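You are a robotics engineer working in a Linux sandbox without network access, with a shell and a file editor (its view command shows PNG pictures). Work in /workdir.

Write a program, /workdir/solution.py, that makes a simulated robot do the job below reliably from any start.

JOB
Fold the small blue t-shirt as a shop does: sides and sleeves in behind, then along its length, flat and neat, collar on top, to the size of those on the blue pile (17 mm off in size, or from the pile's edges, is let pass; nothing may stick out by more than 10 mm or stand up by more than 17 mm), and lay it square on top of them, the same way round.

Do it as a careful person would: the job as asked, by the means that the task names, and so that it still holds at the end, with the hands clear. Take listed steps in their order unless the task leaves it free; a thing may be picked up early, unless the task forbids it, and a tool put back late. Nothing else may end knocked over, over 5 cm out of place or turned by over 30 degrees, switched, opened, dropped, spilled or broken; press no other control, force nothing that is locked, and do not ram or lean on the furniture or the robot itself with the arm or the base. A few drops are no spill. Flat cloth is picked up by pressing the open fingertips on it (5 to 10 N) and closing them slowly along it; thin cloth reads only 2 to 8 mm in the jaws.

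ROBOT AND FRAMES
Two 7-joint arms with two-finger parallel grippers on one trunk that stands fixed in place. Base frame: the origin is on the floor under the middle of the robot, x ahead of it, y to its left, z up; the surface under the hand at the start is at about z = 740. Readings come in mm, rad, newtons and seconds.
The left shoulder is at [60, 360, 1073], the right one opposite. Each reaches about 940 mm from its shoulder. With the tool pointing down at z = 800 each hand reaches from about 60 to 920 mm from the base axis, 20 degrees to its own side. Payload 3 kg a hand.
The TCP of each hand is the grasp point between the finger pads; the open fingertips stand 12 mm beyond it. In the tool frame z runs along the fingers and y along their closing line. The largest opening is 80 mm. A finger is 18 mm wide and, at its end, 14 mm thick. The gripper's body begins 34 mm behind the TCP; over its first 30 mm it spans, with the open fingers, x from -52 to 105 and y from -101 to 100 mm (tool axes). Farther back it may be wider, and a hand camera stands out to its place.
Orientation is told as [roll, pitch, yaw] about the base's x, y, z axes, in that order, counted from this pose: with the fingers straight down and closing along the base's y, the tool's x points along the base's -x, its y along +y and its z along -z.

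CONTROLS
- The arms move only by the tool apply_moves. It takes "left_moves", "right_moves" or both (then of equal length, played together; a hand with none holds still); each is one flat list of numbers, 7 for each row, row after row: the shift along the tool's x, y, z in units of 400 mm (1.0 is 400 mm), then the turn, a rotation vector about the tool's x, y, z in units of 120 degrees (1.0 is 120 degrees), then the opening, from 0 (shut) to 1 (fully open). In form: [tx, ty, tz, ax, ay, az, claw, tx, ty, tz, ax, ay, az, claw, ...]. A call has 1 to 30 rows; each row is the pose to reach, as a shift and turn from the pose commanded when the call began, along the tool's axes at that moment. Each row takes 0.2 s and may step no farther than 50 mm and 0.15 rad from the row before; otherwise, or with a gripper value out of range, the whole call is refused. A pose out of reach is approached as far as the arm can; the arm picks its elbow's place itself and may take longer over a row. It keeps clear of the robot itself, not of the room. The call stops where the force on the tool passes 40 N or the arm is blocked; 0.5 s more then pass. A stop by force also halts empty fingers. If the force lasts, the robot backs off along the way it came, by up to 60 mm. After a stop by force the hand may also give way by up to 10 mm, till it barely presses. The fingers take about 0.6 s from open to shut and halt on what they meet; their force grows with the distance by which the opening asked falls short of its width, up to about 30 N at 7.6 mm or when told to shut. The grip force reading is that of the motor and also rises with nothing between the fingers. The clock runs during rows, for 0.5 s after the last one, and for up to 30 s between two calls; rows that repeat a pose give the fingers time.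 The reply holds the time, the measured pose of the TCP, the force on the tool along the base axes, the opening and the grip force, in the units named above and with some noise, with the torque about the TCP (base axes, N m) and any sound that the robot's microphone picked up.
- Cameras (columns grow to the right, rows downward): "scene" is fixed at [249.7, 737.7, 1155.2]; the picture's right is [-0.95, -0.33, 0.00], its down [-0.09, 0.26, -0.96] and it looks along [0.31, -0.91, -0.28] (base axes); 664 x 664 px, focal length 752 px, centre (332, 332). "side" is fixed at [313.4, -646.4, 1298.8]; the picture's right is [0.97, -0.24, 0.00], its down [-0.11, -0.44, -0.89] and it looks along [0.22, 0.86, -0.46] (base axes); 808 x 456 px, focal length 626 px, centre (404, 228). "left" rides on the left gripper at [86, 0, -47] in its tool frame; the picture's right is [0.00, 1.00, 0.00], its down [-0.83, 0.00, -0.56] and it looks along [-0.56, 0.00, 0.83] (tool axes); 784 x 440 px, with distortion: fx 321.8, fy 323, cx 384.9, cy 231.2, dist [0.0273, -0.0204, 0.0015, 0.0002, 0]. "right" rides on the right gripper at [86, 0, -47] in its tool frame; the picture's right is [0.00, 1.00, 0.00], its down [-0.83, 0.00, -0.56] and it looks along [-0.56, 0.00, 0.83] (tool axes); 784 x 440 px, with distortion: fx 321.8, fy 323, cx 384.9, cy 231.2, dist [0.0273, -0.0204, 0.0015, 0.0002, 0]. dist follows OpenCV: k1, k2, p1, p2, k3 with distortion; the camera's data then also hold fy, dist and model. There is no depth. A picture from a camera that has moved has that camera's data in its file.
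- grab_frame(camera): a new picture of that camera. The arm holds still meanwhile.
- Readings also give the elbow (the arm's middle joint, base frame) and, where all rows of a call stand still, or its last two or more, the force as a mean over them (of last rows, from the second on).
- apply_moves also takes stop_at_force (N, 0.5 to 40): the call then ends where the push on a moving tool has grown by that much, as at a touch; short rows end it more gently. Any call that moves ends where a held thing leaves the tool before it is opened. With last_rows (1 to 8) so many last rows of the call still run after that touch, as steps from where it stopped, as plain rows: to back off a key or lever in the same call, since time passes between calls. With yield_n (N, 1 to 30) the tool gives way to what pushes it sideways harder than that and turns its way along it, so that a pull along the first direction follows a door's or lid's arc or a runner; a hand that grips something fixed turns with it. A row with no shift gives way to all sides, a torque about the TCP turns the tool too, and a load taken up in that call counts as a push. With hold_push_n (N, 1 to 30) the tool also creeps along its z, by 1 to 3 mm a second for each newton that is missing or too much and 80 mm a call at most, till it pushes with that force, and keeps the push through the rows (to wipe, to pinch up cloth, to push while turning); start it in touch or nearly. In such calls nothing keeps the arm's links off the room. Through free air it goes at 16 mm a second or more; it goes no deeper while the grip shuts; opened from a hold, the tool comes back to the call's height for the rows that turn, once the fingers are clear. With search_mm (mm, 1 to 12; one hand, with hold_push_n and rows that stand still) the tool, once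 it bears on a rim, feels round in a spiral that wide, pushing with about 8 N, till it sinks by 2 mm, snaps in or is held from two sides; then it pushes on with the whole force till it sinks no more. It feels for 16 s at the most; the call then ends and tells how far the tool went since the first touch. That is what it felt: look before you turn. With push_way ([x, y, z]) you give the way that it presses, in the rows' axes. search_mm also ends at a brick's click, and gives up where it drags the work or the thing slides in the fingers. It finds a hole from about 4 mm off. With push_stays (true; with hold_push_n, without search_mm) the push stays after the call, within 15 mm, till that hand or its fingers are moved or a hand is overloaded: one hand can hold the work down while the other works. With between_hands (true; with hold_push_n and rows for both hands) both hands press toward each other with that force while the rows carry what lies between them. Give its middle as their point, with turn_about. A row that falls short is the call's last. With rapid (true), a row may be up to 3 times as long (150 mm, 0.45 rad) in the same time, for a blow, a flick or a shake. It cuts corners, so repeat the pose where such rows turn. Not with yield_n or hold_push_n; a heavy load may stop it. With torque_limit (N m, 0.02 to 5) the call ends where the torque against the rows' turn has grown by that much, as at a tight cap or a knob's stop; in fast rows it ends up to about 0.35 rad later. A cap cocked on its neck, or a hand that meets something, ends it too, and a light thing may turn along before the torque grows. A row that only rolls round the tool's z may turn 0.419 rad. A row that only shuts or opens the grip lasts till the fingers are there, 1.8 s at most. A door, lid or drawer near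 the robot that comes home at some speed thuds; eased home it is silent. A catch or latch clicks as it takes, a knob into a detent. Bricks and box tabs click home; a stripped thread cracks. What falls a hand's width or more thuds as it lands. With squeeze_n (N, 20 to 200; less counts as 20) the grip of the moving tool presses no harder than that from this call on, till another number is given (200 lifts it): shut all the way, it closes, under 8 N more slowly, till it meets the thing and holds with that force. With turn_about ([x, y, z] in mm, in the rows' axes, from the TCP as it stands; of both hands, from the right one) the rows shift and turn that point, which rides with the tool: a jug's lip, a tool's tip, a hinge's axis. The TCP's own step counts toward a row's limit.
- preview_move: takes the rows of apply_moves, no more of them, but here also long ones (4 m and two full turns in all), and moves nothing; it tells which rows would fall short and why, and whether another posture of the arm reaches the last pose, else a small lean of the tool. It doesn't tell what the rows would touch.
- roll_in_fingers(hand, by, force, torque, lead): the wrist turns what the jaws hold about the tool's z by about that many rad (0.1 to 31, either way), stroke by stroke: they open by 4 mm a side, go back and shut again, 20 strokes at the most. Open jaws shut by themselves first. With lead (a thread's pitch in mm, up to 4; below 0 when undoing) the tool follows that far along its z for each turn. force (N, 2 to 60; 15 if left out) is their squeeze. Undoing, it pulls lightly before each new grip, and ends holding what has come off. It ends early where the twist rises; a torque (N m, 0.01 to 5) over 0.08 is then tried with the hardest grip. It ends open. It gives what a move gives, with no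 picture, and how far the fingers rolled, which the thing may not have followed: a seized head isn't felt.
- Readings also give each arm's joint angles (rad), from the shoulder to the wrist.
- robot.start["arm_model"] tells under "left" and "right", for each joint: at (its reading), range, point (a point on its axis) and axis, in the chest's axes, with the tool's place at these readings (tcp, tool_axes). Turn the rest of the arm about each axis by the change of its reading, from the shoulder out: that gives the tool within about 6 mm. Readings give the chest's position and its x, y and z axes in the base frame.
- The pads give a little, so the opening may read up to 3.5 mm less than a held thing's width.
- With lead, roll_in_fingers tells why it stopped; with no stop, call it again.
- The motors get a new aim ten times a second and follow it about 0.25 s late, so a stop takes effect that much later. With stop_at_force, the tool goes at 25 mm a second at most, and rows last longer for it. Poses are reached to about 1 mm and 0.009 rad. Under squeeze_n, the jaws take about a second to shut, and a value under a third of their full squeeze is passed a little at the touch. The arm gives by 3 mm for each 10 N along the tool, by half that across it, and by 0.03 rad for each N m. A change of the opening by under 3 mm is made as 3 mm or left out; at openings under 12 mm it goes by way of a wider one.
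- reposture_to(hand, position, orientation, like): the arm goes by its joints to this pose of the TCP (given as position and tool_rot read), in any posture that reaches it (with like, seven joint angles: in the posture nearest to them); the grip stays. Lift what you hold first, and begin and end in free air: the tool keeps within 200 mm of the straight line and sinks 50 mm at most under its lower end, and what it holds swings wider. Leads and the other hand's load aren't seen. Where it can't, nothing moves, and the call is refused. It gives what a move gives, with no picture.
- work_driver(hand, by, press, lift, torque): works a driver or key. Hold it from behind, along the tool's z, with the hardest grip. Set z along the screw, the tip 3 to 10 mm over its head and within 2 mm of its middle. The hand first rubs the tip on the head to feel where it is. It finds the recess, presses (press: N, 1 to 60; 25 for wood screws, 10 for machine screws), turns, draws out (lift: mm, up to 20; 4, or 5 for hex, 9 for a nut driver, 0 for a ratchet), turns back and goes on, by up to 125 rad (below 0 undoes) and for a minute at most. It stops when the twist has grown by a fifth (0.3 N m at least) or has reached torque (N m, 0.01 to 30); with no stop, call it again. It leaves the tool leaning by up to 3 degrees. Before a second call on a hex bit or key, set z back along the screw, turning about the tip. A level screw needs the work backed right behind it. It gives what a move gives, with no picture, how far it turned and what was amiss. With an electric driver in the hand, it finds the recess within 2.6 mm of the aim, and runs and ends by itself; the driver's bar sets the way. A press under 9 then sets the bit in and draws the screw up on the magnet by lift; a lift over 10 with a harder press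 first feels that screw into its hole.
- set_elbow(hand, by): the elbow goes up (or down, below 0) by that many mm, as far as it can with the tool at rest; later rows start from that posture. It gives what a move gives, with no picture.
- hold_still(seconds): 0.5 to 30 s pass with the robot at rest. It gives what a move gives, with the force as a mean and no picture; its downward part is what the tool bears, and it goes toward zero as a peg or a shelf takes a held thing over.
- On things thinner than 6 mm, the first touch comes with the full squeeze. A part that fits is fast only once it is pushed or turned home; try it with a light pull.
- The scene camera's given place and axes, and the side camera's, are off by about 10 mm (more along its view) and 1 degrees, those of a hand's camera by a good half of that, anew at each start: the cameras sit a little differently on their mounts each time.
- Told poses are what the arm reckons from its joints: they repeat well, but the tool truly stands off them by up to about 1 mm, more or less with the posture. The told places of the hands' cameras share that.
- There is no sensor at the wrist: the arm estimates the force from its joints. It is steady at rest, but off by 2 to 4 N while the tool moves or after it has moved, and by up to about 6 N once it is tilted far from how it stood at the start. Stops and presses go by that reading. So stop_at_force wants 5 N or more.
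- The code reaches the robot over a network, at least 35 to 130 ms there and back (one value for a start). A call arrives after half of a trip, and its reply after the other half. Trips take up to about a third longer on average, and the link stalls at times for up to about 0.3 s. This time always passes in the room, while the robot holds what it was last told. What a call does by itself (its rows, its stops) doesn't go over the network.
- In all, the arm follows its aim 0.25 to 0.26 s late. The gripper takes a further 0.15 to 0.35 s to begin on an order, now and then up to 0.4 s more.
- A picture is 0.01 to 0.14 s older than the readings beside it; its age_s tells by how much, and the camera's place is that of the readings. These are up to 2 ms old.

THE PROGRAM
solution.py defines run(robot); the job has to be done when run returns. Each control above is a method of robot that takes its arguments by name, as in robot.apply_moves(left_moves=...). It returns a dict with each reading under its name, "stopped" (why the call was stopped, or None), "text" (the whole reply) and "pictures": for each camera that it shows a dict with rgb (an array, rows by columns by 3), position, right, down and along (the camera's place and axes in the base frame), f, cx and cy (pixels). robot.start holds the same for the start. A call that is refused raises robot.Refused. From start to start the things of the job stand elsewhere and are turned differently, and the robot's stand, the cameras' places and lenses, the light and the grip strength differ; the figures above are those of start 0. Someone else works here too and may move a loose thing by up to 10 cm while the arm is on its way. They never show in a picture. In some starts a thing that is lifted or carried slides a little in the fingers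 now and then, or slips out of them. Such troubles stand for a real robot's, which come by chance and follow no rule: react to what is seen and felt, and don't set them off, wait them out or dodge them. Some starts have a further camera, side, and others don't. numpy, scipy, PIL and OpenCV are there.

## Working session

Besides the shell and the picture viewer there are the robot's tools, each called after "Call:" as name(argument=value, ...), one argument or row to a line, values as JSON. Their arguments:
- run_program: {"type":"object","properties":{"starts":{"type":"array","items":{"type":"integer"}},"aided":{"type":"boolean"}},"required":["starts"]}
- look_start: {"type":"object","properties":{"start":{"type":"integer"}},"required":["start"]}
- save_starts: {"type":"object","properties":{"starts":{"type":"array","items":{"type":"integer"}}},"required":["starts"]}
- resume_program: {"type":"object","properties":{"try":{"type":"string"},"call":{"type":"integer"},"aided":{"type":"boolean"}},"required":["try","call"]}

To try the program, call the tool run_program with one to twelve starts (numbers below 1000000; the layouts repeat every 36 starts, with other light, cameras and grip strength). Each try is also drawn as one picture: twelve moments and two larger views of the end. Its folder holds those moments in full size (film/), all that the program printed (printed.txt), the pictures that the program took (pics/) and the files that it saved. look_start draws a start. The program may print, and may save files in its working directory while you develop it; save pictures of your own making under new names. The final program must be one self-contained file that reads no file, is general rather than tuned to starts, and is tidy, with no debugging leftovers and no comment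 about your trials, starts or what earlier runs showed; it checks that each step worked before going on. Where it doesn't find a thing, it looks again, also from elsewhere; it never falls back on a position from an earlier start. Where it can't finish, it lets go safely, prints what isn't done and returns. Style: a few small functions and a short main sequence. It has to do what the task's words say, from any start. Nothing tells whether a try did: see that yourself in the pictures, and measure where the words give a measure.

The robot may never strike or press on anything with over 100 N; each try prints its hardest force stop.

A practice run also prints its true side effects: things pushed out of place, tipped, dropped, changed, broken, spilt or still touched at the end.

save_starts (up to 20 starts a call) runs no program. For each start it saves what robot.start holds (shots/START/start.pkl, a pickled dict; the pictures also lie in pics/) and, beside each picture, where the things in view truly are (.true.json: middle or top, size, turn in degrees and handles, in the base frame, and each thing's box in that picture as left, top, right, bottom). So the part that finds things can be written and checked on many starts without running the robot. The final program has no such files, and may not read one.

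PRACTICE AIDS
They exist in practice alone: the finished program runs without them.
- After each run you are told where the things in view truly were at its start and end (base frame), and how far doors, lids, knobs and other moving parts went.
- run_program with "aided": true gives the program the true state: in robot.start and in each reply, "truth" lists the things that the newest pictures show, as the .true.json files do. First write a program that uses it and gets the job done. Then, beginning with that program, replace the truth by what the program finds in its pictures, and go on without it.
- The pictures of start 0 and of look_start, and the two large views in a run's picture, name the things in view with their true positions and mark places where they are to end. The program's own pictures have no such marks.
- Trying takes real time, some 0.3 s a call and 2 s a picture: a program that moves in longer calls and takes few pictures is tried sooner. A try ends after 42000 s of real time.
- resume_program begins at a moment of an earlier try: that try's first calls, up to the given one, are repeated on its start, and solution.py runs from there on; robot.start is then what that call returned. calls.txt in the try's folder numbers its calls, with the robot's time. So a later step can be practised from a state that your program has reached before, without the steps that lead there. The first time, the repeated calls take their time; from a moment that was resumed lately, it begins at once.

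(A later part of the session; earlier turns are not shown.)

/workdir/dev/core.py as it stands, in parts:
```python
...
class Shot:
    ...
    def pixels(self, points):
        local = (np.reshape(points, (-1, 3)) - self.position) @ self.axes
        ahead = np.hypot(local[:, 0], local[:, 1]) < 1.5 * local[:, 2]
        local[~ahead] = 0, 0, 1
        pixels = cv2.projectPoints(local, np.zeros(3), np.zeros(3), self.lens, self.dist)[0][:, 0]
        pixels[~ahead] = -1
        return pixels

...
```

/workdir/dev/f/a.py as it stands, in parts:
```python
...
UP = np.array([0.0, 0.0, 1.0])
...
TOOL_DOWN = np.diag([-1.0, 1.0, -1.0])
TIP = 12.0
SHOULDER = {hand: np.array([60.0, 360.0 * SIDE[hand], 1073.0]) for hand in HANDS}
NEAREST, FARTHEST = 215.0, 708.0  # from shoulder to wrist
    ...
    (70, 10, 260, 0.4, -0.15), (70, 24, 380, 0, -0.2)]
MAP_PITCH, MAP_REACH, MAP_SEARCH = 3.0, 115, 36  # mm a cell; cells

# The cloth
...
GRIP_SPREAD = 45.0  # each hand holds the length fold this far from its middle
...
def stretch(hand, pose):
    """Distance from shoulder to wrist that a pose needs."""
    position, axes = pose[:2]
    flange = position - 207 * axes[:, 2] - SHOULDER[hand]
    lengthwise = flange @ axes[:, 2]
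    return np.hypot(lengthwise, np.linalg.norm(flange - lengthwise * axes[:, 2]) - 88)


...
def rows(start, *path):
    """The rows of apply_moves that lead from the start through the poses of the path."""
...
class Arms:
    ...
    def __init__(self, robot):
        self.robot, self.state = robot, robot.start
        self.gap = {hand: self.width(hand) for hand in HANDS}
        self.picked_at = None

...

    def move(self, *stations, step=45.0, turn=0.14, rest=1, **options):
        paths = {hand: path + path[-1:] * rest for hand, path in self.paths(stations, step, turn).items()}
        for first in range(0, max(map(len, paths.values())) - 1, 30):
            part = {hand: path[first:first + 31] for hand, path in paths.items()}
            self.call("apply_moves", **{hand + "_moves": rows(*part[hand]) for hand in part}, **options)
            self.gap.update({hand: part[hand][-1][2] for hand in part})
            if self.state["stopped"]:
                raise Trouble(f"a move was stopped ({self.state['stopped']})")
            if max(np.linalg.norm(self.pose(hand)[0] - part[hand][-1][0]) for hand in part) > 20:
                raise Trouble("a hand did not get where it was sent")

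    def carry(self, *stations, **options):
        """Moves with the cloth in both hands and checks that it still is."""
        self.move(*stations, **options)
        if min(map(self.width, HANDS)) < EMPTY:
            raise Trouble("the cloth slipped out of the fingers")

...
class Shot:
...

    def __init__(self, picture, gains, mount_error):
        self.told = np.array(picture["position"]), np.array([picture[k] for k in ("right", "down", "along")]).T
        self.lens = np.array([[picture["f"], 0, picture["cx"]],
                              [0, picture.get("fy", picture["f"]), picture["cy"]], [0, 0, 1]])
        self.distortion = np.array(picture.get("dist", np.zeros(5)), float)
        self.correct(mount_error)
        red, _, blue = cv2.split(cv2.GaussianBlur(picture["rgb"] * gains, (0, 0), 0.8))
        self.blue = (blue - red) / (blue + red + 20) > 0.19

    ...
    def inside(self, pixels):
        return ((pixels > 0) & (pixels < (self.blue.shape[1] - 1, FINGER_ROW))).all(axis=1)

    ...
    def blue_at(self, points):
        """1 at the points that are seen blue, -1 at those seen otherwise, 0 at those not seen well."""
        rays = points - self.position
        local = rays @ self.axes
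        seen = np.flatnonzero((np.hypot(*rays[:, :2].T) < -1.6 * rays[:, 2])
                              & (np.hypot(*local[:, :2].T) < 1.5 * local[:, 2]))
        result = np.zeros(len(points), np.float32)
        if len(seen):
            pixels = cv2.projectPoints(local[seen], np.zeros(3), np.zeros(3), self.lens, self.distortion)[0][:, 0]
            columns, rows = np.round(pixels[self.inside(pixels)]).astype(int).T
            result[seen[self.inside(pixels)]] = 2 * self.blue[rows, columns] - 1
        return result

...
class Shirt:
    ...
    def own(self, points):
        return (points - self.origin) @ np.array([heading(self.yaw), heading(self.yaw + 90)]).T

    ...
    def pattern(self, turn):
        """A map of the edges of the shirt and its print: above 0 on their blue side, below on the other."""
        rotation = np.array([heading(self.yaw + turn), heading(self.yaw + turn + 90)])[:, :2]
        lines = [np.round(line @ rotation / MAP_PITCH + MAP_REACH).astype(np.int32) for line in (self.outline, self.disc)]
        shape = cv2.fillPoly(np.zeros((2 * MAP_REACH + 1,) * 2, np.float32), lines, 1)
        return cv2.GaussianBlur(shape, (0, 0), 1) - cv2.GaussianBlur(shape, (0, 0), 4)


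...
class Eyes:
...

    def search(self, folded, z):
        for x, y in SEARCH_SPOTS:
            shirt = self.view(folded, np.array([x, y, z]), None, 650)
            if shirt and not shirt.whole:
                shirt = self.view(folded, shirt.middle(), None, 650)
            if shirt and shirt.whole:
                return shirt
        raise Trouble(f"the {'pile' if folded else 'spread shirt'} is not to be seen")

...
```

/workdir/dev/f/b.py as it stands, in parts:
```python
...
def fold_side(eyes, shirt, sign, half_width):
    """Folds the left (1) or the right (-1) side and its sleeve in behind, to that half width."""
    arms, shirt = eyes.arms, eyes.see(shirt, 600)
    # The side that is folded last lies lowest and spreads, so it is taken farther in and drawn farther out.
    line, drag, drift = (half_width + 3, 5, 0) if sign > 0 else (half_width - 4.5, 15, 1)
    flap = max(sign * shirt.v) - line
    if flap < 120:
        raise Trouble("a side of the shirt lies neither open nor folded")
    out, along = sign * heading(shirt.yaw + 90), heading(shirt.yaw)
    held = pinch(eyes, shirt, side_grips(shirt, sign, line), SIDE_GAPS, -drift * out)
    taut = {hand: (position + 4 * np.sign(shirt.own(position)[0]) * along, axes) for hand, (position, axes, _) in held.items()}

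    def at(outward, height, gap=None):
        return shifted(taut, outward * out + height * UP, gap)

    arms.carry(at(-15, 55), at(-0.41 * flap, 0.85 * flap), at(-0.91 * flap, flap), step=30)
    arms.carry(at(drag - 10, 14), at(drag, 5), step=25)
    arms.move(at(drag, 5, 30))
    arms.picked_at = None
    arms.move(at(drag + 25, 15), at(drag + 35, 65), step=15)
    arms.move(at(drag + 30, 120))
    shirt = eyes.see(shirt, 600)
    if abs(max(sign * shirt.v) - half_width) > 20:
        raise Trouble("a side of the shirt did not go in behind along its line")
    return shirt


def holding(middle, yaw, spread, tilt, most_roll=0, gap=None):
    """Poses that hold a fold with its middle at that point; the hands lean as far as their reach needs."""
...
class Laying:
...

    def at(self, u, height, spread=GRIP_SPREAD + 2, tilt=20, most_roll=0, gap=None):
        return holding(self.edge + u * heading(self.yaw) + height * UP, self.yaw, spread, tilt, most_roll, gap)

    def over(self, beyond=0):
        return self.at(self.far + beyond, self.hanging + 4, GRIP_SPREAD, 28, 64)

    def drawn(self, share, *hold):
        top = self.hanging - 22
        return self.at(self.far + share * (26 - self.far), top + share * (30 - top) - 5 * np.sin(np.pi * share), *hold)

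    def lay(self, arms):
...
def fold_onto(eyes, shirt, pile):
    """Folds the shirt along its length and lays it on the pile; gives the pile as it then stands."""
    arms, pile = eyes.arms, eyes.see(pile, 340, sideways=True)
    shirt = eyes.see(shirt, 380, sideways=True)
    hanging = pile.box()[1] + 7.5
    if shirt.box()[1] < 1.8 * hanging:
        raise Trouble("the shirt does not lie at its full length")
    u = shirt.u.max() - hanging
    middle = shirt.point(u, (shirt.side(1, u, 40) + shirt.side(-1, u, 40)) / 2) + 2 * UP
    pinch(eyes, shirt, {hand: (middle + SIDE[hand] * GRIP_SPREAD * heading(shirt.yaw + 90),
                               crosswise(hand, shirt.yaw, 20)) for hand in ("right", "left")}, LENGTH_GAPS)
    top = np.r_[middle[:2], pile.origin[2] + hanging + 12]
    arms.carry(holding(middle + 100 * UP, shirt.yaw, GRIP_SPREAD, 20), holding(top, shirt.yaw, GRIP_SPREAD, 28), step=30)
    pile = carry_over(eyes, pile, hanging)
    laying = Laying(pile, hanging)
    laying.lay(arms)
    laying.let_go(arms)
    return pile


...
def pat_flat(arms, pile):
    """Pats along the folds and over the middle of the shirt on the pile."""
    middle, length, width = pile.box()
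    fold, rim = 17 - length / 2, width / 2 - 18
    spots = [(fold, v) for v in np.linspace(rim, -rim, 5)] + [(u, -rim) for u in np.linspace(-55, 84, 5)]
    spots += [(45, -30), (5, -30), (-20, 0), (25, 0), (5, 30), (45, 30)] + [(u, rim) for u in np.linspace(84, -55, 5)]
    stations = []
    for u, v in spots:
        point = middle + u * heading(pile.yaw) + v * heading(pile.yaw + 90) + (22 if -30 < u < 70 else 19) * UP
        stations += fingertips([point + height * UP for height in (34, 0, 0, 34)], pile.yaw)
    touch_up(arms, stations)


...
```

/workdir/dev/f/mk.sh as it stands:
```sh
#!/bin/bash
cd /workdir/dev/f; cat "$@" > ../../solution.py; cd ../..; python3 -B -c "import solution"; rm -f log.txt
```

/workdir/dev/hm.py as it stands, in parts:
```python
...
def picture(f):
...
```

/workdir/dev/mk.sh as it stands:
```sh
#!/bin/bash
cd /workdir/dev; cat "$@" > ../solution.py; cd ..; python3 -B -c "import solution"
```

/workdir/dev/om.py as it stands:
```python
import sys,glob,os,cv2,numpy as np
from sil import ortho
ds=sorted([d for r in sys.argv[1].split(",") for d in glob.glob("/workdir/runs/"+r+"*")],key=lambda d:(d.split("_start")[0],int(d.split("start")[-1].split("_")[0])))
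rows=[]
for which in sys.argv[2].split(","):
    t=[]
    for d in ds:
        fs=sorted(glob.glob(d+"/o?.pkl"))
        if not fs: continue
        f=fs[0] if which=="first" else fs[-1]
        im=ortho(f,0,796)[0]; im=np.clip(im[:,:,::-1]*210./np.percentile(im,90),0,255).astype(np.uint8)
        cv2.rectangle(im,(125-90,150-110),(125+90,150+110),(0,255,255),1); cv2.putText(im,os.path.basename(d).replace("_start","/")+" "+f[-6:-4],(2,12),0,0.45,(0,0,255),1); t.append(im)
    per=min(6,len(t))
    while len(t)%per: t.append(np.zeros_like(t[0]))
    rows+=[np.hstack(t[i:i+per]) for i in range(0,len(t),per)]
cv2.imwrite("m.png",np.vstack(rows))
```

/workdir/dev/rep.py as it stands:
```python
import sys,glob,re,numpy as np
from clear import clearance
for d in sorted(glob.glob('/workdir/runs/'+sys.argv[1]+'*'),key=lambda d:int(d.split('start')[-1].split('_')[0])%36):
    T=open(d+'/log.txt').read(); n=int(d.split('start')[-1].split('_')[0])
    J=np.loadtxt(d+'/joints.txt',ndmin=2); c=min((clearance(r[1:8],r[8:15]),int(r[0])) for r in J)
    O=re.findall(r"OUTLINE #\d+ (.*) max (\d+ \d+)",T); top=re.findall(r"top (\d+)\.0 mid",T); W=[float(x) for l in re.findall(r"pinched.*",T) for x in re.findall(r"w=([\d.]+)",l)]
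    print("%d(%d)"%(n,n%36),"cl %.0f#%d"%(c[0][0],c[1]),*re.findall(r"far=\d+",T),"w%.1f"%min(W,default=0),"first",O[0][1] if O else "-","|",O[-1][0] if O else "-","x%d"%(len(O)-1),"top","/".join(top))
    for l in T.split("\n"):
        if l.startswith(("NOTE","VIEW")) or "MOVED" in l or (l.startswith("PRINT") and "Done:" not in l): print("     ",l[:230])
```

Call:
run_program(
  starts=[727,698,756,759,762,765,768,771,773,775],
)

```text
start 727: the program ran to its end; ended at 282 s after 145 calls; force stops 0; side effects: none; picture: runs/029_start727/film.png
truly, at the start (base frame, mm): small blue t-shirt middle [539.0, 54.0, 742.0], its own corners (two of the hem, then the upper outer ends) [[285.0, 184.0, 742.0], [335.0, -145.0, 742.0], [690.0, -178.0, 743.0], [615.0, 321.0, 743.0]], the middle of its top edge [740.0, 85.0, 742.0], 100% lying open; price card middle [682.0, -420.0, 769.0], turned -90.0 degrees; card holder middle [684.0, -420.0, 760.0], turned -90.0 degrees; folded blue t-shirt middle [390.0, -429.0, 771.0], turned -93.0 degrees; folded blue t-shirt middle [400.0, -429.0, 750.0], turned -96.0 degrees
truly, at the end (base frame, mm): small blue t-shirt middle [382.0, -426.0, 793.0], its own corners (two of the hem, then the upper outer ends) [[480.0, -404.0, 790.0], [479.0, -505.0, 789.0], [429.0, -393.0, 805.0], [419.0, -463.0, 791.0]], the middle of its top edge [496.0, -429.0, 783.0], 28% lying open; price card middle [682.0, -420.0, 769.0], turned -90.0 degrees; card holder middle [684.0, -420.0, 760.0], turned -90.0 degrees; folded blue t-shirt middle [390.0, -429.0, 771.0], turned -93.0 degrees; folded blue t-shirt middle [400.0, -429.0, 750.0], turned -96.0 degrees
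Done: the shirt lies folded on the pile.

start 698: the program ran to its end; ended at 251 s after 137 calls; force stops 0; side effects: none; picture: runs/029_start698/film.png
truly, at the start (base frame, mm): small blue t-shirt middle [577.0, -82.0, 742.0], its own corners (two of the hem, then the upper outer ends) [[338.0, 72.0, 742.0], [354.0, -260.0, 742.0], [704.0, -329.0, 743.0], [679.0, 175.0, 743.0]], the middle of its top edge [780.0, -72.0, 742.0], 100% lying open; price card middle [732.0, -470.0, 769.0], turned -90.0 degrees; folded blue t-shirt middle [497.0, -461.0, 771.0], turned -107.0 degrees; card holder middle [734.0, -470.0, 760.0], turned -90.0 degrees; folded blue t-shirt middle [507.0, -460.0, 750.0], turned -109.0 degrees
truly, at the end (base frame, mm): small blue t-shirt middle [485.0, -456.0, 795.0], its own corners (two of the hem, then the upper outer ends) [[564.0, -462.0, 786.0], [559.0, -498.0, 784.0], [542.0, -418.0, 805.0], [517.0, -475.0, 798.0]], the middle of its top edge [588.0, -491.0, 783.0], 27% lying open; folded blue t-shirt middle [497.0, -461.0, 771.0], turned -107.0 degrees; price card middle [732.0, -470.0, 769.0], turned -90.0 degrees; folded blue t-shirt middle [507.0, -460.0, 750.0], turned -109.0 degrees; card holder middle [734.0, -470.0, 760.0], turned -90.0 degrees
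Done: the shirt lies folded on the pile.

start 756: the program ran to its end; ended at 290 s after 145 calls; force stops 0; side effects: none; picture: runs/029_start756/film.png
truly, at the start (base frame, mm): small blue t-shirt middle [561.0, 7.0, 742.0], its own corners (two of the hem, then the upper outer ends) [[288.0, 90.0, 742.0], [395.0, -225.0, 742.0], [751.0, -195.0, 743.0], [588.0, 283.0, 743.0]], the middle of its top edge [753.0, 73.0, 742.0], 100% lying open; folded blue t-shirt middle [423.0, -412.0, 771.0], turned -66.0 degrees; folded blue t-shirt middle [430.0, -405.0, 750.0], turned -69.0 degrees; price card middle [682.0, -420.0, 769.0], turned -90.0 degrees; card holder middle [684.0, -420.0, 760.0], turned -90.0 degrees
truly, at the end (base frame, mm): small blue t-shirt middle [415.0, -415.0, 794.0], its own corners (two of the hem, then the upper outer ends) [[496.0, -350.0, 786.0], [520.0, -427.0, 791.0], [453.0, -354.0, 801.0], [451.0, -404.0, 790.0]], the middle of its top edge [512.0, -356.0, 783.0], 28% lying open; price card middle [682.0, -420.0, 769.0], turned -90.0 degrees; card holder middle [684.0, -420.0, 760.0], turned -90.0 degrees; folded blue t-shirt middle [423.0, -412.0, 771.0], turned -66.0 degrees; folded blue t-shirt middle [430.0, -405.0, 750.0], turned -69.0 degrees
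Done: the shirt lies folded on the pile.

start 759: the program ran to its end; ended at 289 s after 147 calls; force stops 0; side effects: none; picture: runs/029_start759/film.png
truly, at the start (base frame, mm): small blue t-shirt middle [521.0, 35.0, 742.0], its own corners (two of the hem, then the upper outer ends) [[293.0, 206.0, 742.0], [286.0, -127.0, 742.0], [631.0, -220.0, 743.0], [641.0, 285.0, 743.0]], the middle of its top edge [724.0, 31.0, 742.0], 100% lying open; price card middle [682.0, -370.0, 769.0], turned -90.0 degrees; card holder middle [684.0, -370.0, 760.0], turned -90.0 degrees; folded blue t-shirt middle [412.0, -348.0, 771.0], turned -110.0 degrees; folded blue t-shirt middle [421.0, -346.0, 750.0], turned -112.0 degrees
truly, at the end (base frame, mm): small blue t-shirt middle [400.0, -348.0, 793.0], its own corners (two of the hem, then the upper outer ends) [[485.0, -369.0, 796.0], [471.0, -399.0, 794.0], [457.0, -311.0, 798.0], [426.0, -406.0, 794.0]], the middle of its top edge [506.0, -387.0, 783.0], 27% lying open; price card middle [682.0, -370.0, 769.0], turned -90.0 degrees; card holder middle [684.0, -370.0, 760.0], turned -90.0 degrees; folded blue t-shirt middle [412.0, -348.0, 771.0], turned -110.0 degrees; folded blue t-shirt middle [421.0, -346.0, 750.0], turned -112.0 degrees
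Done: the shirt lies folded on the pile.

start 762: the program ran to its end; ended at 277 s after 146 calls; force stops 0; side effects: none; picture: runs/029_start762/film.png
truly, at the start (base frame, mm): small blue t-shirt middle [515.0, -31.0, 742.0], its own corners (two of the hem, then the upper outer ends) [[276.0, 125.0, 742.0], [291.0, -207.0, 742.0], [641.0, -277.0, 743.0], [618.0, 227.0, 743.0]], the middle of its top edge [718.0, -21.0, 742.0], 100% lying open; folded blue t-shirt middle [386.0, -425.0, 771.0], turned -87.0 degrees; price card middle [682.0, -420.0, 769.0], turned -90.0 degrees; folded blue t-shirt middle [397.0, -419.0, 750.0], turned -89.0 degrees; card holder middle [684.0, -420.0, 760.0], turned -90.0 degrees
truly, at the end (base frame, mm): small blue t-shirt middle [374.0, -423.0, 793.0], its own corners (two of the hem, then the upper outer ends) [[468.0, -391.0, 789.0], [472.0, -453.0, 789.0], [412.0, -371.0, 795.0], [419.0, -431.0, 792.0]], the middle of its top edge [488.0, -417.0, 784.0], 28% lying open; price card middle [682.0, -420.0, 769.0], turned -90.0 degrees; card holder middle [684.0, -420.0, 760.0], turned -90.0 degrees; folded blue t-shirt middle [386.0, -425.0, 771.0], turned -87.0 degrees; folded blue t-shirt middle [397.0, -419.0, 750.0], turned -89.0 degrees
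Done: the shirt lies folded on the pile.

start 765: the program ran to its end; ended at 243 s after 133 calls; force stops 0; side effects: none; picture: runs/029_start765/film.png
truly, at the start (base frame, mm): small blue t-shirt middle [593.0, -65.0, 742.0], its own corners (two of the hem, then the upper outer ends) [[338.0, 62.0, 742.0], [391.0, -266.0, 742.0], [745.0, -294.0, 742.0], [666.0, 202.0, 742.0]], the middle of its top edge [793.0, -33.0, 742.0], 100% lying open; folded blue t-shirt middle [494.0, -484.0, 771.0], turned -80.0 degrees; folded blue t-shirt middle [505.0, -473.0, 750.0], turned -83.0 degrees; price card middle [732.0, -470.0, 769.0], turned -90.0 degrees; card holder middle [734.0, -470.0, 760.0], turned -90.0 degrees
truly, at the end (base frame, mm): small blue t-shirt middle [485.0, -486.0, 794.0], its own corners (two of the hem, then the upper outer ends) [[574.0, -458.0, 788.0], [563.0, -486.0, 792.0], [512.0, -419.0, 799.0], [519.0, -456.0, 793.0]], the middle of its top edge [599.0, -470.0, 783.0], 27% lying open; folded blue t-shirt middle [494.0, -484.0, 771.0], turned -80.0 degrees; price card middle [732.0, -470.0, 769.0], turned -90.0 degrees; folded blue t-shirt middle [505.0, -473.0, 750.0], turned -83.0 degrees; card holder middle [734.0, -470.0, 760.0], turned -90.0 degrees
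Done: the shirt lies folded on the pile.

start 768: the program ran to its end; ended at 269 s after 138 calls; force stops 0; side effects: none; picture: runs/029_start768/film.png
truly, at the start (base frame, mm): small blue t-shirt middle [519.0, 111.0, 742.0], its own corners (two of the hem, then the upper outer ends) [[264.0, 239.0, 742.0], [317.0, -90.0, 742.0], [672.0, -120.0, 742.0], [592.0, 378.0, 743.0]], the middle of its top edge [719.0, 143.0, 742.0], 100% lying open; folded blue t-shirt middle [473.0, -371.0, 771.0], turned -99.0 degrees; folded blue t-shirt middle [483.0, -374.0, 750.0], turned -102.0 degrees
truly, at the end (base frame, mm): small blue t-shirt middle [465.0, -368.0, 793.0], its own corners (two of the hem, then the upper outer ends) [[555.0, -381.0, 790.0], [555.0, -415.0, 790.0], [507.0, -316.0, 799.0], [508.0, -393.0, 787.0]], the middle of its top edge [575.0, -383.0, 783.0], 28% lying open; folded blue t-shirt middle [473.0, -371.0, 771.0], turned -99.0 degrees; price card middle [682.0, -320.0, 769.0], turned -90.0 degrees; folded blue t-shirt middle [483.0, -374.0, 750.0], turned -102.0 degrees; card holder middle [684.0, -320.0, 760.0], turned -90.0 degrees
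Done: the shirt lies folded on the pile.

start 771: the program ran to its end; ended at 262 s after 146 calls; force stops 0; side effects: none; picture: runs/029_start771/film.png
truly, at the start (base frame, mm): small blue t-shirt middle [511.0, -26.0, 742.0], its own corners (two of the hem, then the upper outer ends) [[258.0, 105.0, 742.0], [306.0, -224.0, 742.0], [662.0, -259.0, 743.0], [587.0, 240.0, 743.0]], the middle of its top edge [712.0, 4.0, 742.0], 100% lying open; price card middle [682.0, -420.0, 769.0], turned -90.0 degrees; folded blue t-shirt middle [483.0, -387.0, 771.0], turned -94.0 degrees; card holder middle [684.0, -420.0, 760.0], turned -90.0 degrees; folded blue t-shirt middle [493.0, -388.0, 750.0], turned -97.0 degrees
truly, at the end (base frame, mm): small blue t-shirt middle [477.0, -387.0, 792.0], its own corners (two of the hem, then the upper outer ends) [[573.0, -372.0, 789.0], [560.0, -419.0, 792.0], [518.0, -330.0, 797.0], [520.0, -432.0, 792.0]], the middle of its top edge [591.0, -393.0, 783.0], 28% lying open; price card middle [682.0, -420.0, 769.0], turned -90.0 degrees; card holder middle [684.0, -420.0, 760.0], turned -90.0 degrees; folded blue t-shirt middle [483.0, -387.0, 771.0], turned -94.0 degrees; folded blue t-shirt middle [493.0, -388.0, 750.0], turned -97.0 degrees
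Done: the shirt lies folded on the pile.

start 773: the program ran to its end; ended at 290 s after 146 calls; force stops 0; side effects: none; picture: runs/029_start773/film.png
truly, at the start (base frame, mm): small blue t-shirt middle [537.0, 48.0, 742.0], its own corners (two of the hem, then the upper outer ends) [[275.0, 160.0, 742.0], [347.0, -165.0, 742.0], [703.0, -174.0, 743.0], [595.0, 319.0, 743.0]], the middle of its top edge [735.0, 91.0, 742.0], 100% lying open; price card middle [682.0, -420.0, 769.0], turned -90.0 degrees; card holder middle [684.0, -420.0, 760.0], turned -90.0 degrees; folded blue t-shirt middle [424.0, -377.0, 771.0], turned -68.0 degrees; folded blue t-shirt middle [432.0, -370.0, 750.0], turned -71.0 degrees
truly, at the end (base frame, mm): small blue t-shirt middle [413.0, -384.0, 793.0], its own corners (two of the hem, then the upper outer ends) [[493.0, -331.0, 786.0], [519.0, -365.0, 786.0], [432.0, -322.0, 798.0], [452.0, -362.0, 789.0]], the middle of its top edge [520.0, -350.0, 783.0], 28% lying open; price card middle [682.0, -420.0, 769.0], turned -90.0 degrees; card holder middle [684.0, -420.0, 760.0], turned -90.0 degrees; folded blue t-shirt middle [424.0, -377.0, 771.0], turned -68.0 degrees; folded blue t-shirt middle [432.0, -370.0, 750.0], turned -71.0 degrees
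Done: the shirt lies folded on the pile.

start 775: the program ran to its end; ended at 265 s after 143 calls; force stops 0; side effects: none; picture: runs/029_start775/film.png
truly, at the start (base frame, mm): small blue t-shirt middle [555.0, -32.0, 742.0], its own corners (two of the hem, then the upper outer ends) [[313.0, 119.0, 742.0], [335.0, -213.0, 742.0], [686.0, -276.0, 743.0], [653.0, 228.0, 743.0]], the middle of its top edge [758.0, -18.0, 742.0], 100% lying open; price card middle [682.0, -420.0, 769.0], turned -90.0 degrees; card holder middle [684.0, -420.0, 760.0], turned -90.0 degrees; folded blue t-shirt middle [424.0, -451.0, 771.0], turned -114.0 degrees; folded blue t-shirt middle [433.0, -446.0, 750.0], turned -116.0 degrees
truly, at the end (base frame, mm): small blue t-shirt middle [415.0, -446.0, 793.0], its own corners (two of the hem, then the upper outer ends) [[524.0, -458.0, 787.0], [470.0, -499.0, 793.0], [471.0, -408.0, 796.0], [426.0, -496.0, 797.0]], the middle of its top edge [521.0, -493.0, 783.0], 29% lying open; price card middle [682.0, -420.0, 769.0], turned -90.0 degrees; card holder middle [684.0, -420.0, 760.0], turned -90.0 degrees; folded blue t-shirt middle [424.0, -451.0, 771.0], turned -114.0 degrees; folded blue t-shirt middle [433.0, -446.0, 750.0], turned -116.0 degrees
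Done: the shirt lies folded on the pile.
```

```bash
cd /workdir/dev; python3 rep.py 029; python3 om.py 029 last
```

```text
756(0) cl 47#114 far=235 w4.0 first 98 98 | L 92 91 94 95 91 R 83 87 92 94 94 near -115 far 118 x2 top 
      VIEW #44 cut [ 363. -339.  778.] 430
759(3) cl 63#109 far=236 w3.9 first 88 100 | L 87 85 87 88 82 R 93 94 95 95 93 near -115 far 114 x2 top 
762(6) cl 58#114 far=236 w4.2 first 106 95 | L 91 93 95 97 94 R 89 89 94 95 96 near -118 far 114 x2 top 
      VIEW #46 cut [ 354. -336.  778.] 430
727(7) cl 23#115 far=235 w3.2 first 103 100 | L 89 94 95 96 94 R 87 91 91 92 94 near -115 far 117 x2 top 
765(9) cl 72#59 far=214 w3.8 first 89 93 | L 89 86 87 89 88 R 85 87 91 93 90 near -113 far 117 x1 top 
      VIEW #40 cut [ 454. -401.  778.] 430
768(12) cl 37#106 far=235 w4.0 first 96 94 | L 88 91 94 96 96 R 88 89 91 94 93 near -113 far 116 x1 top 
698(14) cl 94#61 far=172 w3.2 first 93 93 | L 91 87 91 93 90 R 89 91 93 92 87 near -119 far 112 x1 top 
      VIEW #42 cut [ 499. -366.  778.] 430
771(15) cl 93#114 far=235 w3.2 first 93 94 | L 88 88 90 92 92 R 87 90 92 93 91 near -113 far 118 x1 top 
      VIEW #3 cut [ 525. -110.  744.] 650
      VIEW #43 cut [ 525. -110.  746.] 650
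      VIEW #52 cut [ 462. -292.  778.] 430
773(17) cl 46#107 far=235 w4.1 first 94 106 | L 94 87 84 84 83 R 90 94 97 98 98 near -117 far 114 x2 top 
      VIEW #44 cut [ 362. -303.  778.] 430
775(19) cl 60#111 far=219 w3.3 first 98 96 | L 91 92 95 96 94 R 91 91 93 96 92 near -115 far 117 x2 top 
      VIEW #44 cut [ 436. -357.  778.] 430
```

View /workdir/dev/m.png

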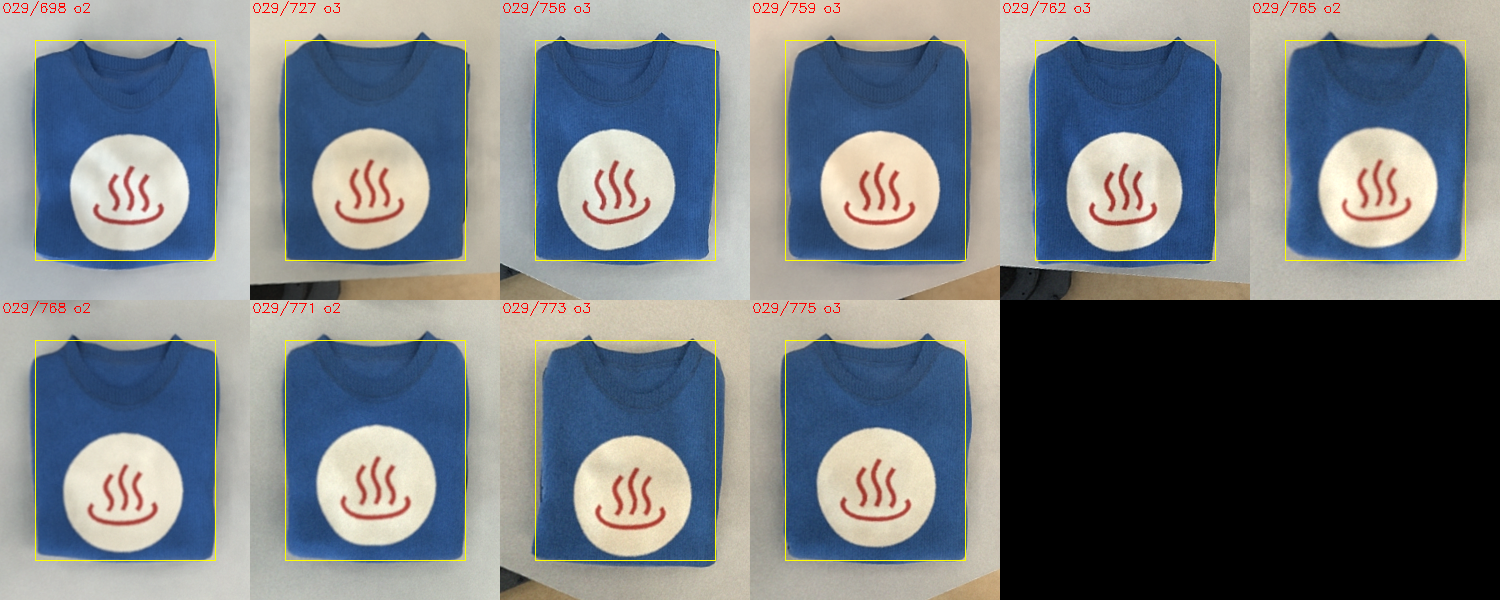

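```bash
cd /workdir/dev/f; cp a.py a_029.py; cp b.py b_029.py; awk 'length > 116 {print FILENAME": "FNR": "length}' a.py b.py; python3 -m pyflakes --version 2>/dev/null; grep -h PILEZ /workdir/runs/029*/log.txt | tr '\n' ' '; ls /workdir/runs/029_start756 /workdir/runs/029_start756/pics | head -70 | tr '\n' ' '; head -c 900 /workdir/runs/029_start756/pics/$(ls /workdir/runs/029_start756/pics | grep json | tail -1); head -5 /workdir/runs/029_start756/calls.txt | cut -c1-200; cat ../sil.py; cat ../hm.py
```

```text
a.py: 350: 122
b.py: 71: 127
b.py: 120: 119
b.py: 171: 121
b.py: 198: 118
PILEZ 774.0 PILEZ 773.6 PILEZ 773.2 PILEZ 772.9 PILEZ 773.7 PILEZ 775.0 PILEZ 772.6 PILEZ 774.3 PILEZ 772.9 PILEZ 773.0 /workdir/runs/029_start756: calls.txt film film.png h2.pkl joints.txt log.txt o1.pkl o2.pkl o3.pkl pics pile.pkl printed.txt solution.py  /workdir/runs/029_start756/pics: 000_left.json 000_left.png 000_right.json 000_right.png 000_scene.json 000_scene.png 000_side.json 000_side.png 003_right.json 003_right.png 007_right.json 007_right.png 009_right.json 009_right.png 012_right.json 012_right.png 014_right.json 014_right.png 017_right.json 017_right.png 019_right.json 019_right.png 021_right.json 021_right.png 026_left.json 026_left.png 028_left.json 028_left.png 031_left.json 031_left.png 033_left.json 033_left.png 036_left.json 036_left.png 038_left.json 038_left.png 040_left.json 040_left.png 043_left.json 043_left.png 047_right.json 047_right.png 051_right.json 051_right.png 055_right.json 055_right.png 058_right.json 058_right.png 062_right.json 062_right.png 065_right.json 065_right.png 072_left.json 072_left.png {"position": [494.8, -435.1, 1094.4], "right": [-0.9122, -0.4097, -0.0042], "down": [-0.3866, 0.8574, 0.3399], "along": [-0.1356, 0.3117, -0.9404], "f": 321.8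, "cx": 384.9, "cy": 231.2, "fy": 323.0, "dist": [0.0273, -0.0204, 0.0015, 0.0002, 0], "model": "radial", "age_s": 0.036}1 2.2 s apply_moves
2 4.8 s apply_moves
3 4.9 s grab_frame
4 6.0 s apply_moves
5 8.4 s apply_moves
import sys, glob, pickle, cv2, numpy as np, os, re
from scipy import ndimage
from hm import project, heading
def ortho(f, k=2, z=794, res=1.0, ur=150, vr=125):
    spot, yaw, shots = pickle.load(open(f, "rb")); s = shots[k]
    U, V = np.meshgrid(np.arange(ur, -ur, -res), np.arange(vr, -vr, -res), indexing="ij")
    base = spot * [1, 1, 0] + U[..., None] * heading(yaw) + V[..., None] * heading(yaw + 90) + [0, 0, z]
    im = cv2.remap(s["rgb"], *project(s, base), cv2.INTER_CUBIC)
    r, g, b = cv2.split(cv2.GaussianBlur(im.astype(np.float32), (0, 0), 0.8))
    m = ndimage.binary_fill_holes(ndimage.binary_opening((b - r) / (b + r + 20) > 0.16, iterations=1))
    l = ndimage.label(m)[0]; m = l == l[int(ur / res), int(vr / res)]
    return im, m, U, V
if __name__ == "__main__":
    ds = sorted([d for r in sys.argv[1].split(",") for d in glob.glob("/workdir/runs/" + r + "*")], key=lambda d: (d.split("_start")[0], int(d.split("start")[-1])))
    tiles = []
    for d in ds:
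        for n in sys.argv[2].split(","):
            f = d + "/" + n + ".pkl"
            if not os.path.exists(f): continue
            im, m, U, V = ortho(f, 1); L = [V[m & (abs(U - u) < 3)].max() for u in range(-95, 86, 45)]
            im, m, U, V = ortho(f, 3); R = [-V[m & (abs(U - u) < 3)].min() for u in range(-95, 86, 45)]
            im, m, U, V = ortho(f, 0); near = [U[m & (abs(V - v) < 3)].min() for v in (70, 0, -70)]
            im, m, U, V = ortho(f, 4, 786); far = [U[m & (abs(V - v) < 15)].max() for v in (50, -50)]
            T = open(d + "/log.txt").read(); top = re.findall(r"top (\d+)\.0 mid \d", T); own = re.findall(r"ONPILE \w+ own (.*?) box", T)[-1:]
            two = re.findall(r"CLOTH two.* L \[(.*?)\] R \[(.*?)\]", T); strip = [np.mean([abs(float(x)) for x in t.split()]) for t in two[0]] if two else []
            fmt = lambda a: " ".join("%.0f" % x for x in a)
            print(os.path.basename(d).replace("_start", "/"), n, "strip", fmt(strip), "L", fmt(L), "R", fmt(R), "near", fmt(near), "far", fmt(far), "top", "/".join(top), *own, open(d + "/log.txt").readline().split("{")[-1].split("}")[0].replace("'", "").replace(": ", "="))
            im = ortho(f, 2, 798)[0]; im = np.clip(im[:, :, ::-1] * 210. / np.percentile(im, 90), 0, 255).astype(np.uint8)
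            cv2.rectangle(im, (125 - 90, 150 - 110), (125 + 90, 150 + 110), (0, 255, 255), 1); cv2.putText(im, os.path.basename(d).replace("_start", "/"), (2, 12), 0, 0.45, (0, 0, 255), 1); tiles.append(im)
    per = min(6, len(tiles))
    while len(tiles) % per: tiles.append(np.zeros_like(tiles[0]))
    cv2.imwrite("/workdir/dev/m.png", np.vstack([np.hstack(tiles[i:i + per]) for i in range(0, len(tiles), per)]))
import sys, glob, pickle, cv2, numpy as np, os, types
def heading(y): return np.array([np.cos(np.radians(y)), np.sin(np.radians(y)), 0])
def project(s, pts):
    l = (pts - s["position"]) @ s["axes"]
    x, y = l[..., 0] / l[..., 2], l[..., 1] / l[..., 2]
    k1, k2, p1, p2, k3 = s["dist"]; r = x * x + y * y; g = 1 + r * (k1 + r * (k2 + r * k3)); K = s["lens"]
    return ((x * g + 2 * p1 * x * y + p2 * (r + 2 * x * x)) * K[0, 0] + K[0, 2]).astype(np.float32), ((y * g + p1 * (r + 2 * y * y) + 2 * p2 * x * y) * K[1, 1] + K[1, 2]).astype(np.float32)
def hmap(f, ur=150, vr=125, res=1.0):
    if os.path.exists(f + ".npz"):
        d = np.load(f + ".npz"); return d["h"], d["im"], d["cost"], pickle.load(open(f, "rb"))[0]
    spot, yaw, shots = pickle.load(open(f, "rb"))
    U, V = np.meshgrid(np.arange(ur, -ur, -res), np.arange(vr, -vr, -res), indexing="ij")
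    base = spot * [1, 1, 0] + U[..., None] * heading(yaw) + V[..., None] * heading(yaw + 90)
    zs = np.arange(736, 836 if spot[2] > 770 else 795, 1.0)
    gs = []
    for s in shots:
        g = np.log(s["rgb"].astype(np.float32).sum(2) + 30)
        g = cv2.GaussianBlur(g, (0, 0), 0.7) - cv2.GaussianBlur(g, (0, 0), 5)
        gs.append(g / np.sqrt(cv2.GaussianBlur(g * g, (0, 0), 4) + 1e-5))
    costs = []
    for z in zs:
        w = np.array([cv2.remap(g, *project(s, base + [0, 0, z]), cv2.INTER_LINEAR) for s, g in zip(shots, gs)])
        costs.append(cv2.GaussianBlur(w.var(0), (0, 0), 3.5) / cv2.GaussianBlur((w * w).mean(0) + 1e-3, (0, 0), 3.5))
    costs = np.array(costs); h = zs[costs.argmin(0)]; h = cv2.medianBlur(h.astype(np.float32), 5)
    im = cv2.remap(shots[2]["rgb"], *project(shots[2], base + h[..., None] * [0, 0, 1]), cv2.INTER_LINEAR)
    np.savez(f + ".npz", h=h, im=im, cost=costs.min(0))
    return h, im, costs.min(0), spot
def picture(f):
    h, im, cost, spot = hmap(f)
    z0 = 782 if spot[2] > 770 else 740
    col = cv2.applyColorMap(np.clip((h - z0) * 255 / 50, 0, 255).astype(np.uint8), cv2.COLORMAP_TURBO)
    col[cost > 0.62] = 128; col[h < z0 + 2] = 30
    im = np.clip(im[:, :, ::-1] * 200. / np.percentile(im, 90), 0, 255).astype(np.uint8)
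    ok = (cost < 0.62) & (h > z0 + 3)
    cv2.putText(col, "med %.0f p90 %.0f p99 %.0f" % tuple(np.percentile(h[ok] - z0, [50, 90, 99])), (2, 12), 0, 0.45, (255, 255, 255), 1)
    cv2.putText(im, f.split("/")[-2].replace("_start", "/") + " " + os.path.basename(f)[:-4], (2, 12), 0, 0.45, (0, 0, 255), 1)
    return im, col
if __name__ == "__main__":
    per = int(sys.argv[3]) if len(sys.argv) > 3 else 3
    ds = sorted([d for r in sys.argv[1].split(",") for d in glob.glob("/workdir/runs/" + r + "*")], key=lambda d: (d.split("_start")[0], int(d.split("start")[-1].split("_")[0])))
    tiles = [np.hstack(picture(d + "/" + n + ".pkl")) for d in ds for n in sys.argv[2].split(",") if os.path.exists(d + "/" + n + ".pkl")]
    per = min(per, len(tiles))
    while len(tiles) % per: tiles.append(np.zeros_like(tiles[0]))
    m = np.vstack([np.hstack(tiles[i:i + per]) for i in range(0, len(tiles), per)])
    bar = cv2.applyColorMap(np.tile(np.linspace(0, 255, 500).astype(np.uint8), (16, 1)), cv2.COLORMAP_TURBO)
    for k in range(0, 50, 10): cv2.putText(bar, str(k), (k * 10, 13), 0, 0.45, (255, 255, 255), 1)
    cv2.imwrite("/workdir/dev/m.png", np.vstack([m, np.pad(bar, ((0, 0), (0, m.shape[1] - 500), (0, 0)))]))
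```

```bash
cd /workdir; cut -c1-190 runs/029_start773/log.txt
```

```text
start 773
calib right [1.2, 3.4, 0.7, -0.2, 0.2, -0.7] [587.7, 58.1, 744.0]
calib left [-0.1, 1.7, -1.3, -0.2, 0.0, 0.1] [589.5, 59.4, 745.3]
VIEW #44 cut [ 362. -303.  778.] 430
SEE #50 o=[ 377. -394.  773.] yaw=22.9 u=[-63 156] v=[-93 87] L [83. 85. 87. 86. 87.] R [87. 89. 91. 92. 91.]
PILEZ 772.9
SEE #53 o=[589.  59. 745.] yaw=12.3 u=[-284 160] v=[-255 255] L [164. 164. 164. 238. 148.] R [163. 163. 163. 237. 147.]
REPOSTURE left [-0.53, 0.83, 0.97, 1.76, -0.81, 1.02, 0.98]
FOLLOW #59 same best 607 here 607 else 450 at 0 0 0
LAG #61 pinch new {'rest': 6, 'hold_push_n': 7} {'left': [0.4, -0.7, -5.7], 'right': [0.4, 0.5, -5.6]}
pinched  #62 t=95 rt=238 | l [686. 170. 755.] w=5.1 | r [312.  89. 755.] w=4.6
LAG #63 carry fold_side {'step': 30} {'left': [0.3, 1.4, -5.0], 'right': [-0.0, -0.2, -3.3]}
SEE #70 o=[584.  91. 745.] yaw=11.5 u=[-287 156] v=[-249 88] L [87. 87. 85. 85. 87.] R [160. 160. 159. 228. 150.]
REPOSTURE left [-0.23, 0.05, 0.03, 2.12, 0.0, 0.97, -0.2]
SEE #74 o=[583.  90. 745.] yaw=11.7 u=[-286 154] v=[-250 90] L [89. 88. 85. 85. 87.] R [160. 160. 159. 229. 149.]
REPOSTURE left [-0.24, 1.17, 1.14, 1.33, -1.06, 1.3, 1.13]
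FOLLOW #80 same best 619 here 619 else 461 at 3 3 0
LAG #82 pinch new {'rest': 6, 'hold_push_n': 7} {'left': [0.8, -0.2, -6.0], 'right': [-0.2, 0.0, -5.8]}
pinched  #83 t=141 rt=461 | l [707.  55. 755.] w=4.1 | r [336. -20. 755.] w=4.4
REPOSTURE left [-0.22, 0.05, 0.02, 2.12, 0.0, 0.97, -0.2]
SEE #92 o=[585.  83. 745.] yaw=11.2 u=[-286 154] v=[-87 90] L [83. 89. 87. 85. 86.] R [85. 86. 87. 84. 85.]
SEE #95 o=[ 377. -394.  773.] yaw=22.9 u=[-63 156] v=[-93 87] L [82. 85. 86. 86. 87.] R [87. 89. 91. 92. 92.]
SEE #98 o=[587.  83. 745.] yaw=11.7 u=[-293 158] v=[-86 93] L [87. 93. 90. 87. 88.] R [82. 85. 86. 86. 85.]
REPOSTURE right [-0.32, 0.66, 0.97, 2.1, -0.38, 0.54, -0.95]
FOLLOW #104 same best 591 here 591 else 469 at 0 -3 0
LAG #106 pinch new {'rest': 6, 'hold_push_n': 7} {'left': [0.5, -2.3, -6.0], 'right': [0.2, 3.9, -6.0]}
pinched  #107 t=193 rt=746 | l [512. 116. 759.] w=7.1 | r [531.  28. 759.] w=7.6
FOLLOW #111 same best 487 here 487 else 287 at 0 0 2
laid far=235 #112 t=204 rt=1062 | l [ 328. -363.  822.] w=7.1 | r [ 368. -456.  822.] w=7.4
let go   #115 t=210 rt=1194 | l [ 400. -331.  973.] w=36.1 | r [ 440. -424.  973.] w=35.9
PILE [421.1, -377.5, 772.9] 176.8 x 218.0 yaw 22.9
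REPOSTURE right [-0.3, 0.05, 0.09, 2.12, -0.0, 0.97, -0.2]
patted   #121 t=241 rt=1577 | l [ 599.  470. 1031.] w=79.8 | r [ 344. -334.  910.] w=0.0
SEE #124 o=[ 381. -402.  793.] yaw=19.2 u=[-71 158] v=[-92 97] L [95. 92. 93. 95. 96.] R [87. 87. 88. 90. 92.]
OUTLINE #124 L 94 87 85 84 83 R 90 94 99 105 104 near -117 far 114 max 94 106
PUSHED #126 [[19, -102], [52, -106], [82, -99]]
SEE #129 o=[ 381. -402.  793.] yaw=20.2 u=[-71 161] v=[-89 98] L [96. 92. 93. 93. 95.] R [86. 87. 88. 88. 85.]
OUTLINE #129 L 94 86 84 83 83 R 90 94 98 99 97 near -117 far 114 max 94 99
PUSHED #131 [[13, -98], [48, -99]]
SEE #134 o=[ 381. -401.  793.] yaw=20.5 u=[-71 160] v=[-89 98] L [97. 92. 92. 93. 94.] R [86. 87. 88. 89. 88.]
OUTLINE #134 L 94 87 84 84 83 R 90 94 97 98 98 near -117 far 114 max 94 99
PRINT Done: the shirt lies folded on the pile.
end      #146 t=290 rt=1759 | l [ 600.  470. 1030.] w=79.8 | r [ 600. -470. 1032.] w=80.0
```

```bash
cd /workdir/dev/f; python3 - <<'E'
def sub(f, pairs):
    s = open(f).read()
    for a, b in pairs:
        assert s.count(a) == 1, (f, a, s.count(a))
        s = s.replace(a, b)
    open(f, "w").write(s)
sub("a.py", [
("""        lines = [np.round(line @ rotation / MAP_PITCH + MAP_REACH).astype(np.int32) for line in (self.outline, self.disc)]
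""", """        lines = [np.round(line @ rotation / MAP_PITCH + MAP_REACH).astype(np.int32)
                 for line in (self.outline, self.disc)]
"""),
("""TIP = 12.0
""", """TIP = 12.0  # from the TCP to the fingertips
WRIST_BEHIND, WRIST_ASIDE = 207.0, 88.0  # from the TCP to the wrist, along the tool and across it
"""),
("""    flange = position - 207 * axes[:, 2] - SHOULDER[hand]
    lengthwise = flange @ axes[:, 2]
    return np.hypot(lengthwise, np.linalg.norm(flange - lengthwise * axes[:, 2]) - 88)
""", """    arm = position - WRIST_BEHIND * axes[:, 2] - SHOULDER[hand]
    lengthwise = arm @ axes[:, 2]
    return np.hypot(lengthwise, np.linalg.norm(arm - lengthwise * axes[:, 2]) - WRIST_ASIDE)
"""),
("""MAP_PITCH, MAP_REACH, MAP_SEARCH = 3.0, 115, 36  # mm a cell; cells
""", """MAP_PITCH = 3.0  # the side of a cell in a map of the table
MAP_REACH, MAP_SEARCH = 115, 36  # in cells: how far a shirt reaches, and how far it may have been moved
"""),
("""            columns, rows = np.round(pixels[self.inside(pixels)]).astype(int).T
            result[seen[self.inside(pixels)]] = 2 * self.blue[rows, columns] - 1
""", """            inside = self.inside(pixels)
            column, row = np.round(pixels[inside]).astype(int).T
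            result[seen[inside]] = 2 * self.blue[row, column] - 1
"""),
("""    def move(self, *stations, step=45.0, turn=0.14, rest=1, **options):
""", """    def move(self, *stations, step=45.0, turn=0.14, rest=1, **options):
        \"\"\"Goes through the stations in steps of that length and turn (rad), and rests for so many rows.\"\"\"
"""),
("""    def __init__(self, picture, gains, mount_error):
        self.told = np.array(picture["position"]), np.array([picture[k] for k in ("right", "down", "along")]).T
""", """    def __init__(self, picture, gains, mount_error):
        self.told = np.array(picture["position"]), np.array([picture[key] for key in ("right", "down", "along")]).T
"""),
("""    def search(self, folded, z):
""", """    def search(self, folded, z):
        \"\"\"Looks over the table from one spot after another till the folded or the spread shirt is seen whole.\"\"\"
"""),
])
sub("b.py", [
("""    taut = {hand: (position + 4 * np.sign(shirt.own(position)[0]) * along, axes) for hand, (position, axes, _) in held.items()}
""", """    taut = {hand: (position + 4 * np.sign(shirt.own(position)[0]) * along, axes)
            for hand, (position, axes, _) in held.items()}
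"""),
("""        return self.at(self.far + share * (26 - self.far), top + share * (30 - top) - 5 * np.sin(np.pi * share), *hold)
""", """        height = top + share * (30 - top) - 5 * np.sin(np.pi * share)
        return self.at(self.far + share * (26 - self.far), height, *hold)
"""),
("""    arms.carry(holding(middle + 100 * UP, shirt.yaw, GRIP_SPREAD, 20), holding(top, shirt.yaw, GRIP_SPREAD, 28), step=30)
""", """    arms.carry(holding(middle + 100 * UP, shirt.yaw, GRIP_SPREAD, 20),
               holding(top, shirt.yaw, GRIP_SPREAD, 28), step=30)
"""),
("""    spots += [(45, -30), (5, -30), (-20, 0), (25, 0), (5, 30), (45, 30)] + [(u, rim) for u in np.linspace(84, -55, 5)]
""", """    spots += [(45, -30), (5, -30), (-20, 0), (25, 0), (5, 30), (45, 30)]
    spots += [(u, rim) for u in np.linspace(84, -55, 5)]
"""),
("""    def at(self, u, height, spread=GRIP_SPREAD + 2, tilt=20, most_roll=0, gap=None):
""", """    def at(self, u, height, spread=GRIP_SPREAD + 2, tilt=20, most_roll=0, gap=None):
        \"\"\"Poses that hold the fold so far beyond the near edge and so high above it.\"\"\"
"""),
("""    def drawn(self, share, *hold):
""", """    def drawn(self, share, *hold):
        \"\"\"Poses after that share of the way from the far edge down to the near one.\"\"\"
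"""),
("""    def over(self, beyond=0):
""", """    def over(self, beyond=0):
        \"\"\"Poses in which the ends hang just over the far edge, or as near to it as the hands reach.\"\"\"
"""),
])
E
awk 'length > 116 {print FILENAME": "FNR": "length}' a.py b.py; ./mk.sh a.py b.py; wc -l ../../solution.py; for c in $(grep -oE '^[A-Z_]+(, [A-Z_]+)* =' a.py | tr -d ',='); do n=$(grep -cw $c ../../solution.py); [ $n -lt 2 ] && echo unused $c; done; grep -n -B3 -A3 "the steps" ../../solution.py; tail -c 200 ../../solution.py | od -c | tail -3
```

```text
745 ../../solution.py
457-        return fit.x[6:9]
458-
459-
460:# ---------------------------------------------------------------- the steps
461-
462-def find_shirt(eyes):
463-    """Finds the spread shirt and sets both cameras by its print."""
0000260               e   y   e   s   .   a   r   m   s   .   w   i   t
0000300   h   d   r   a   w   (   )  \n
0000310
```

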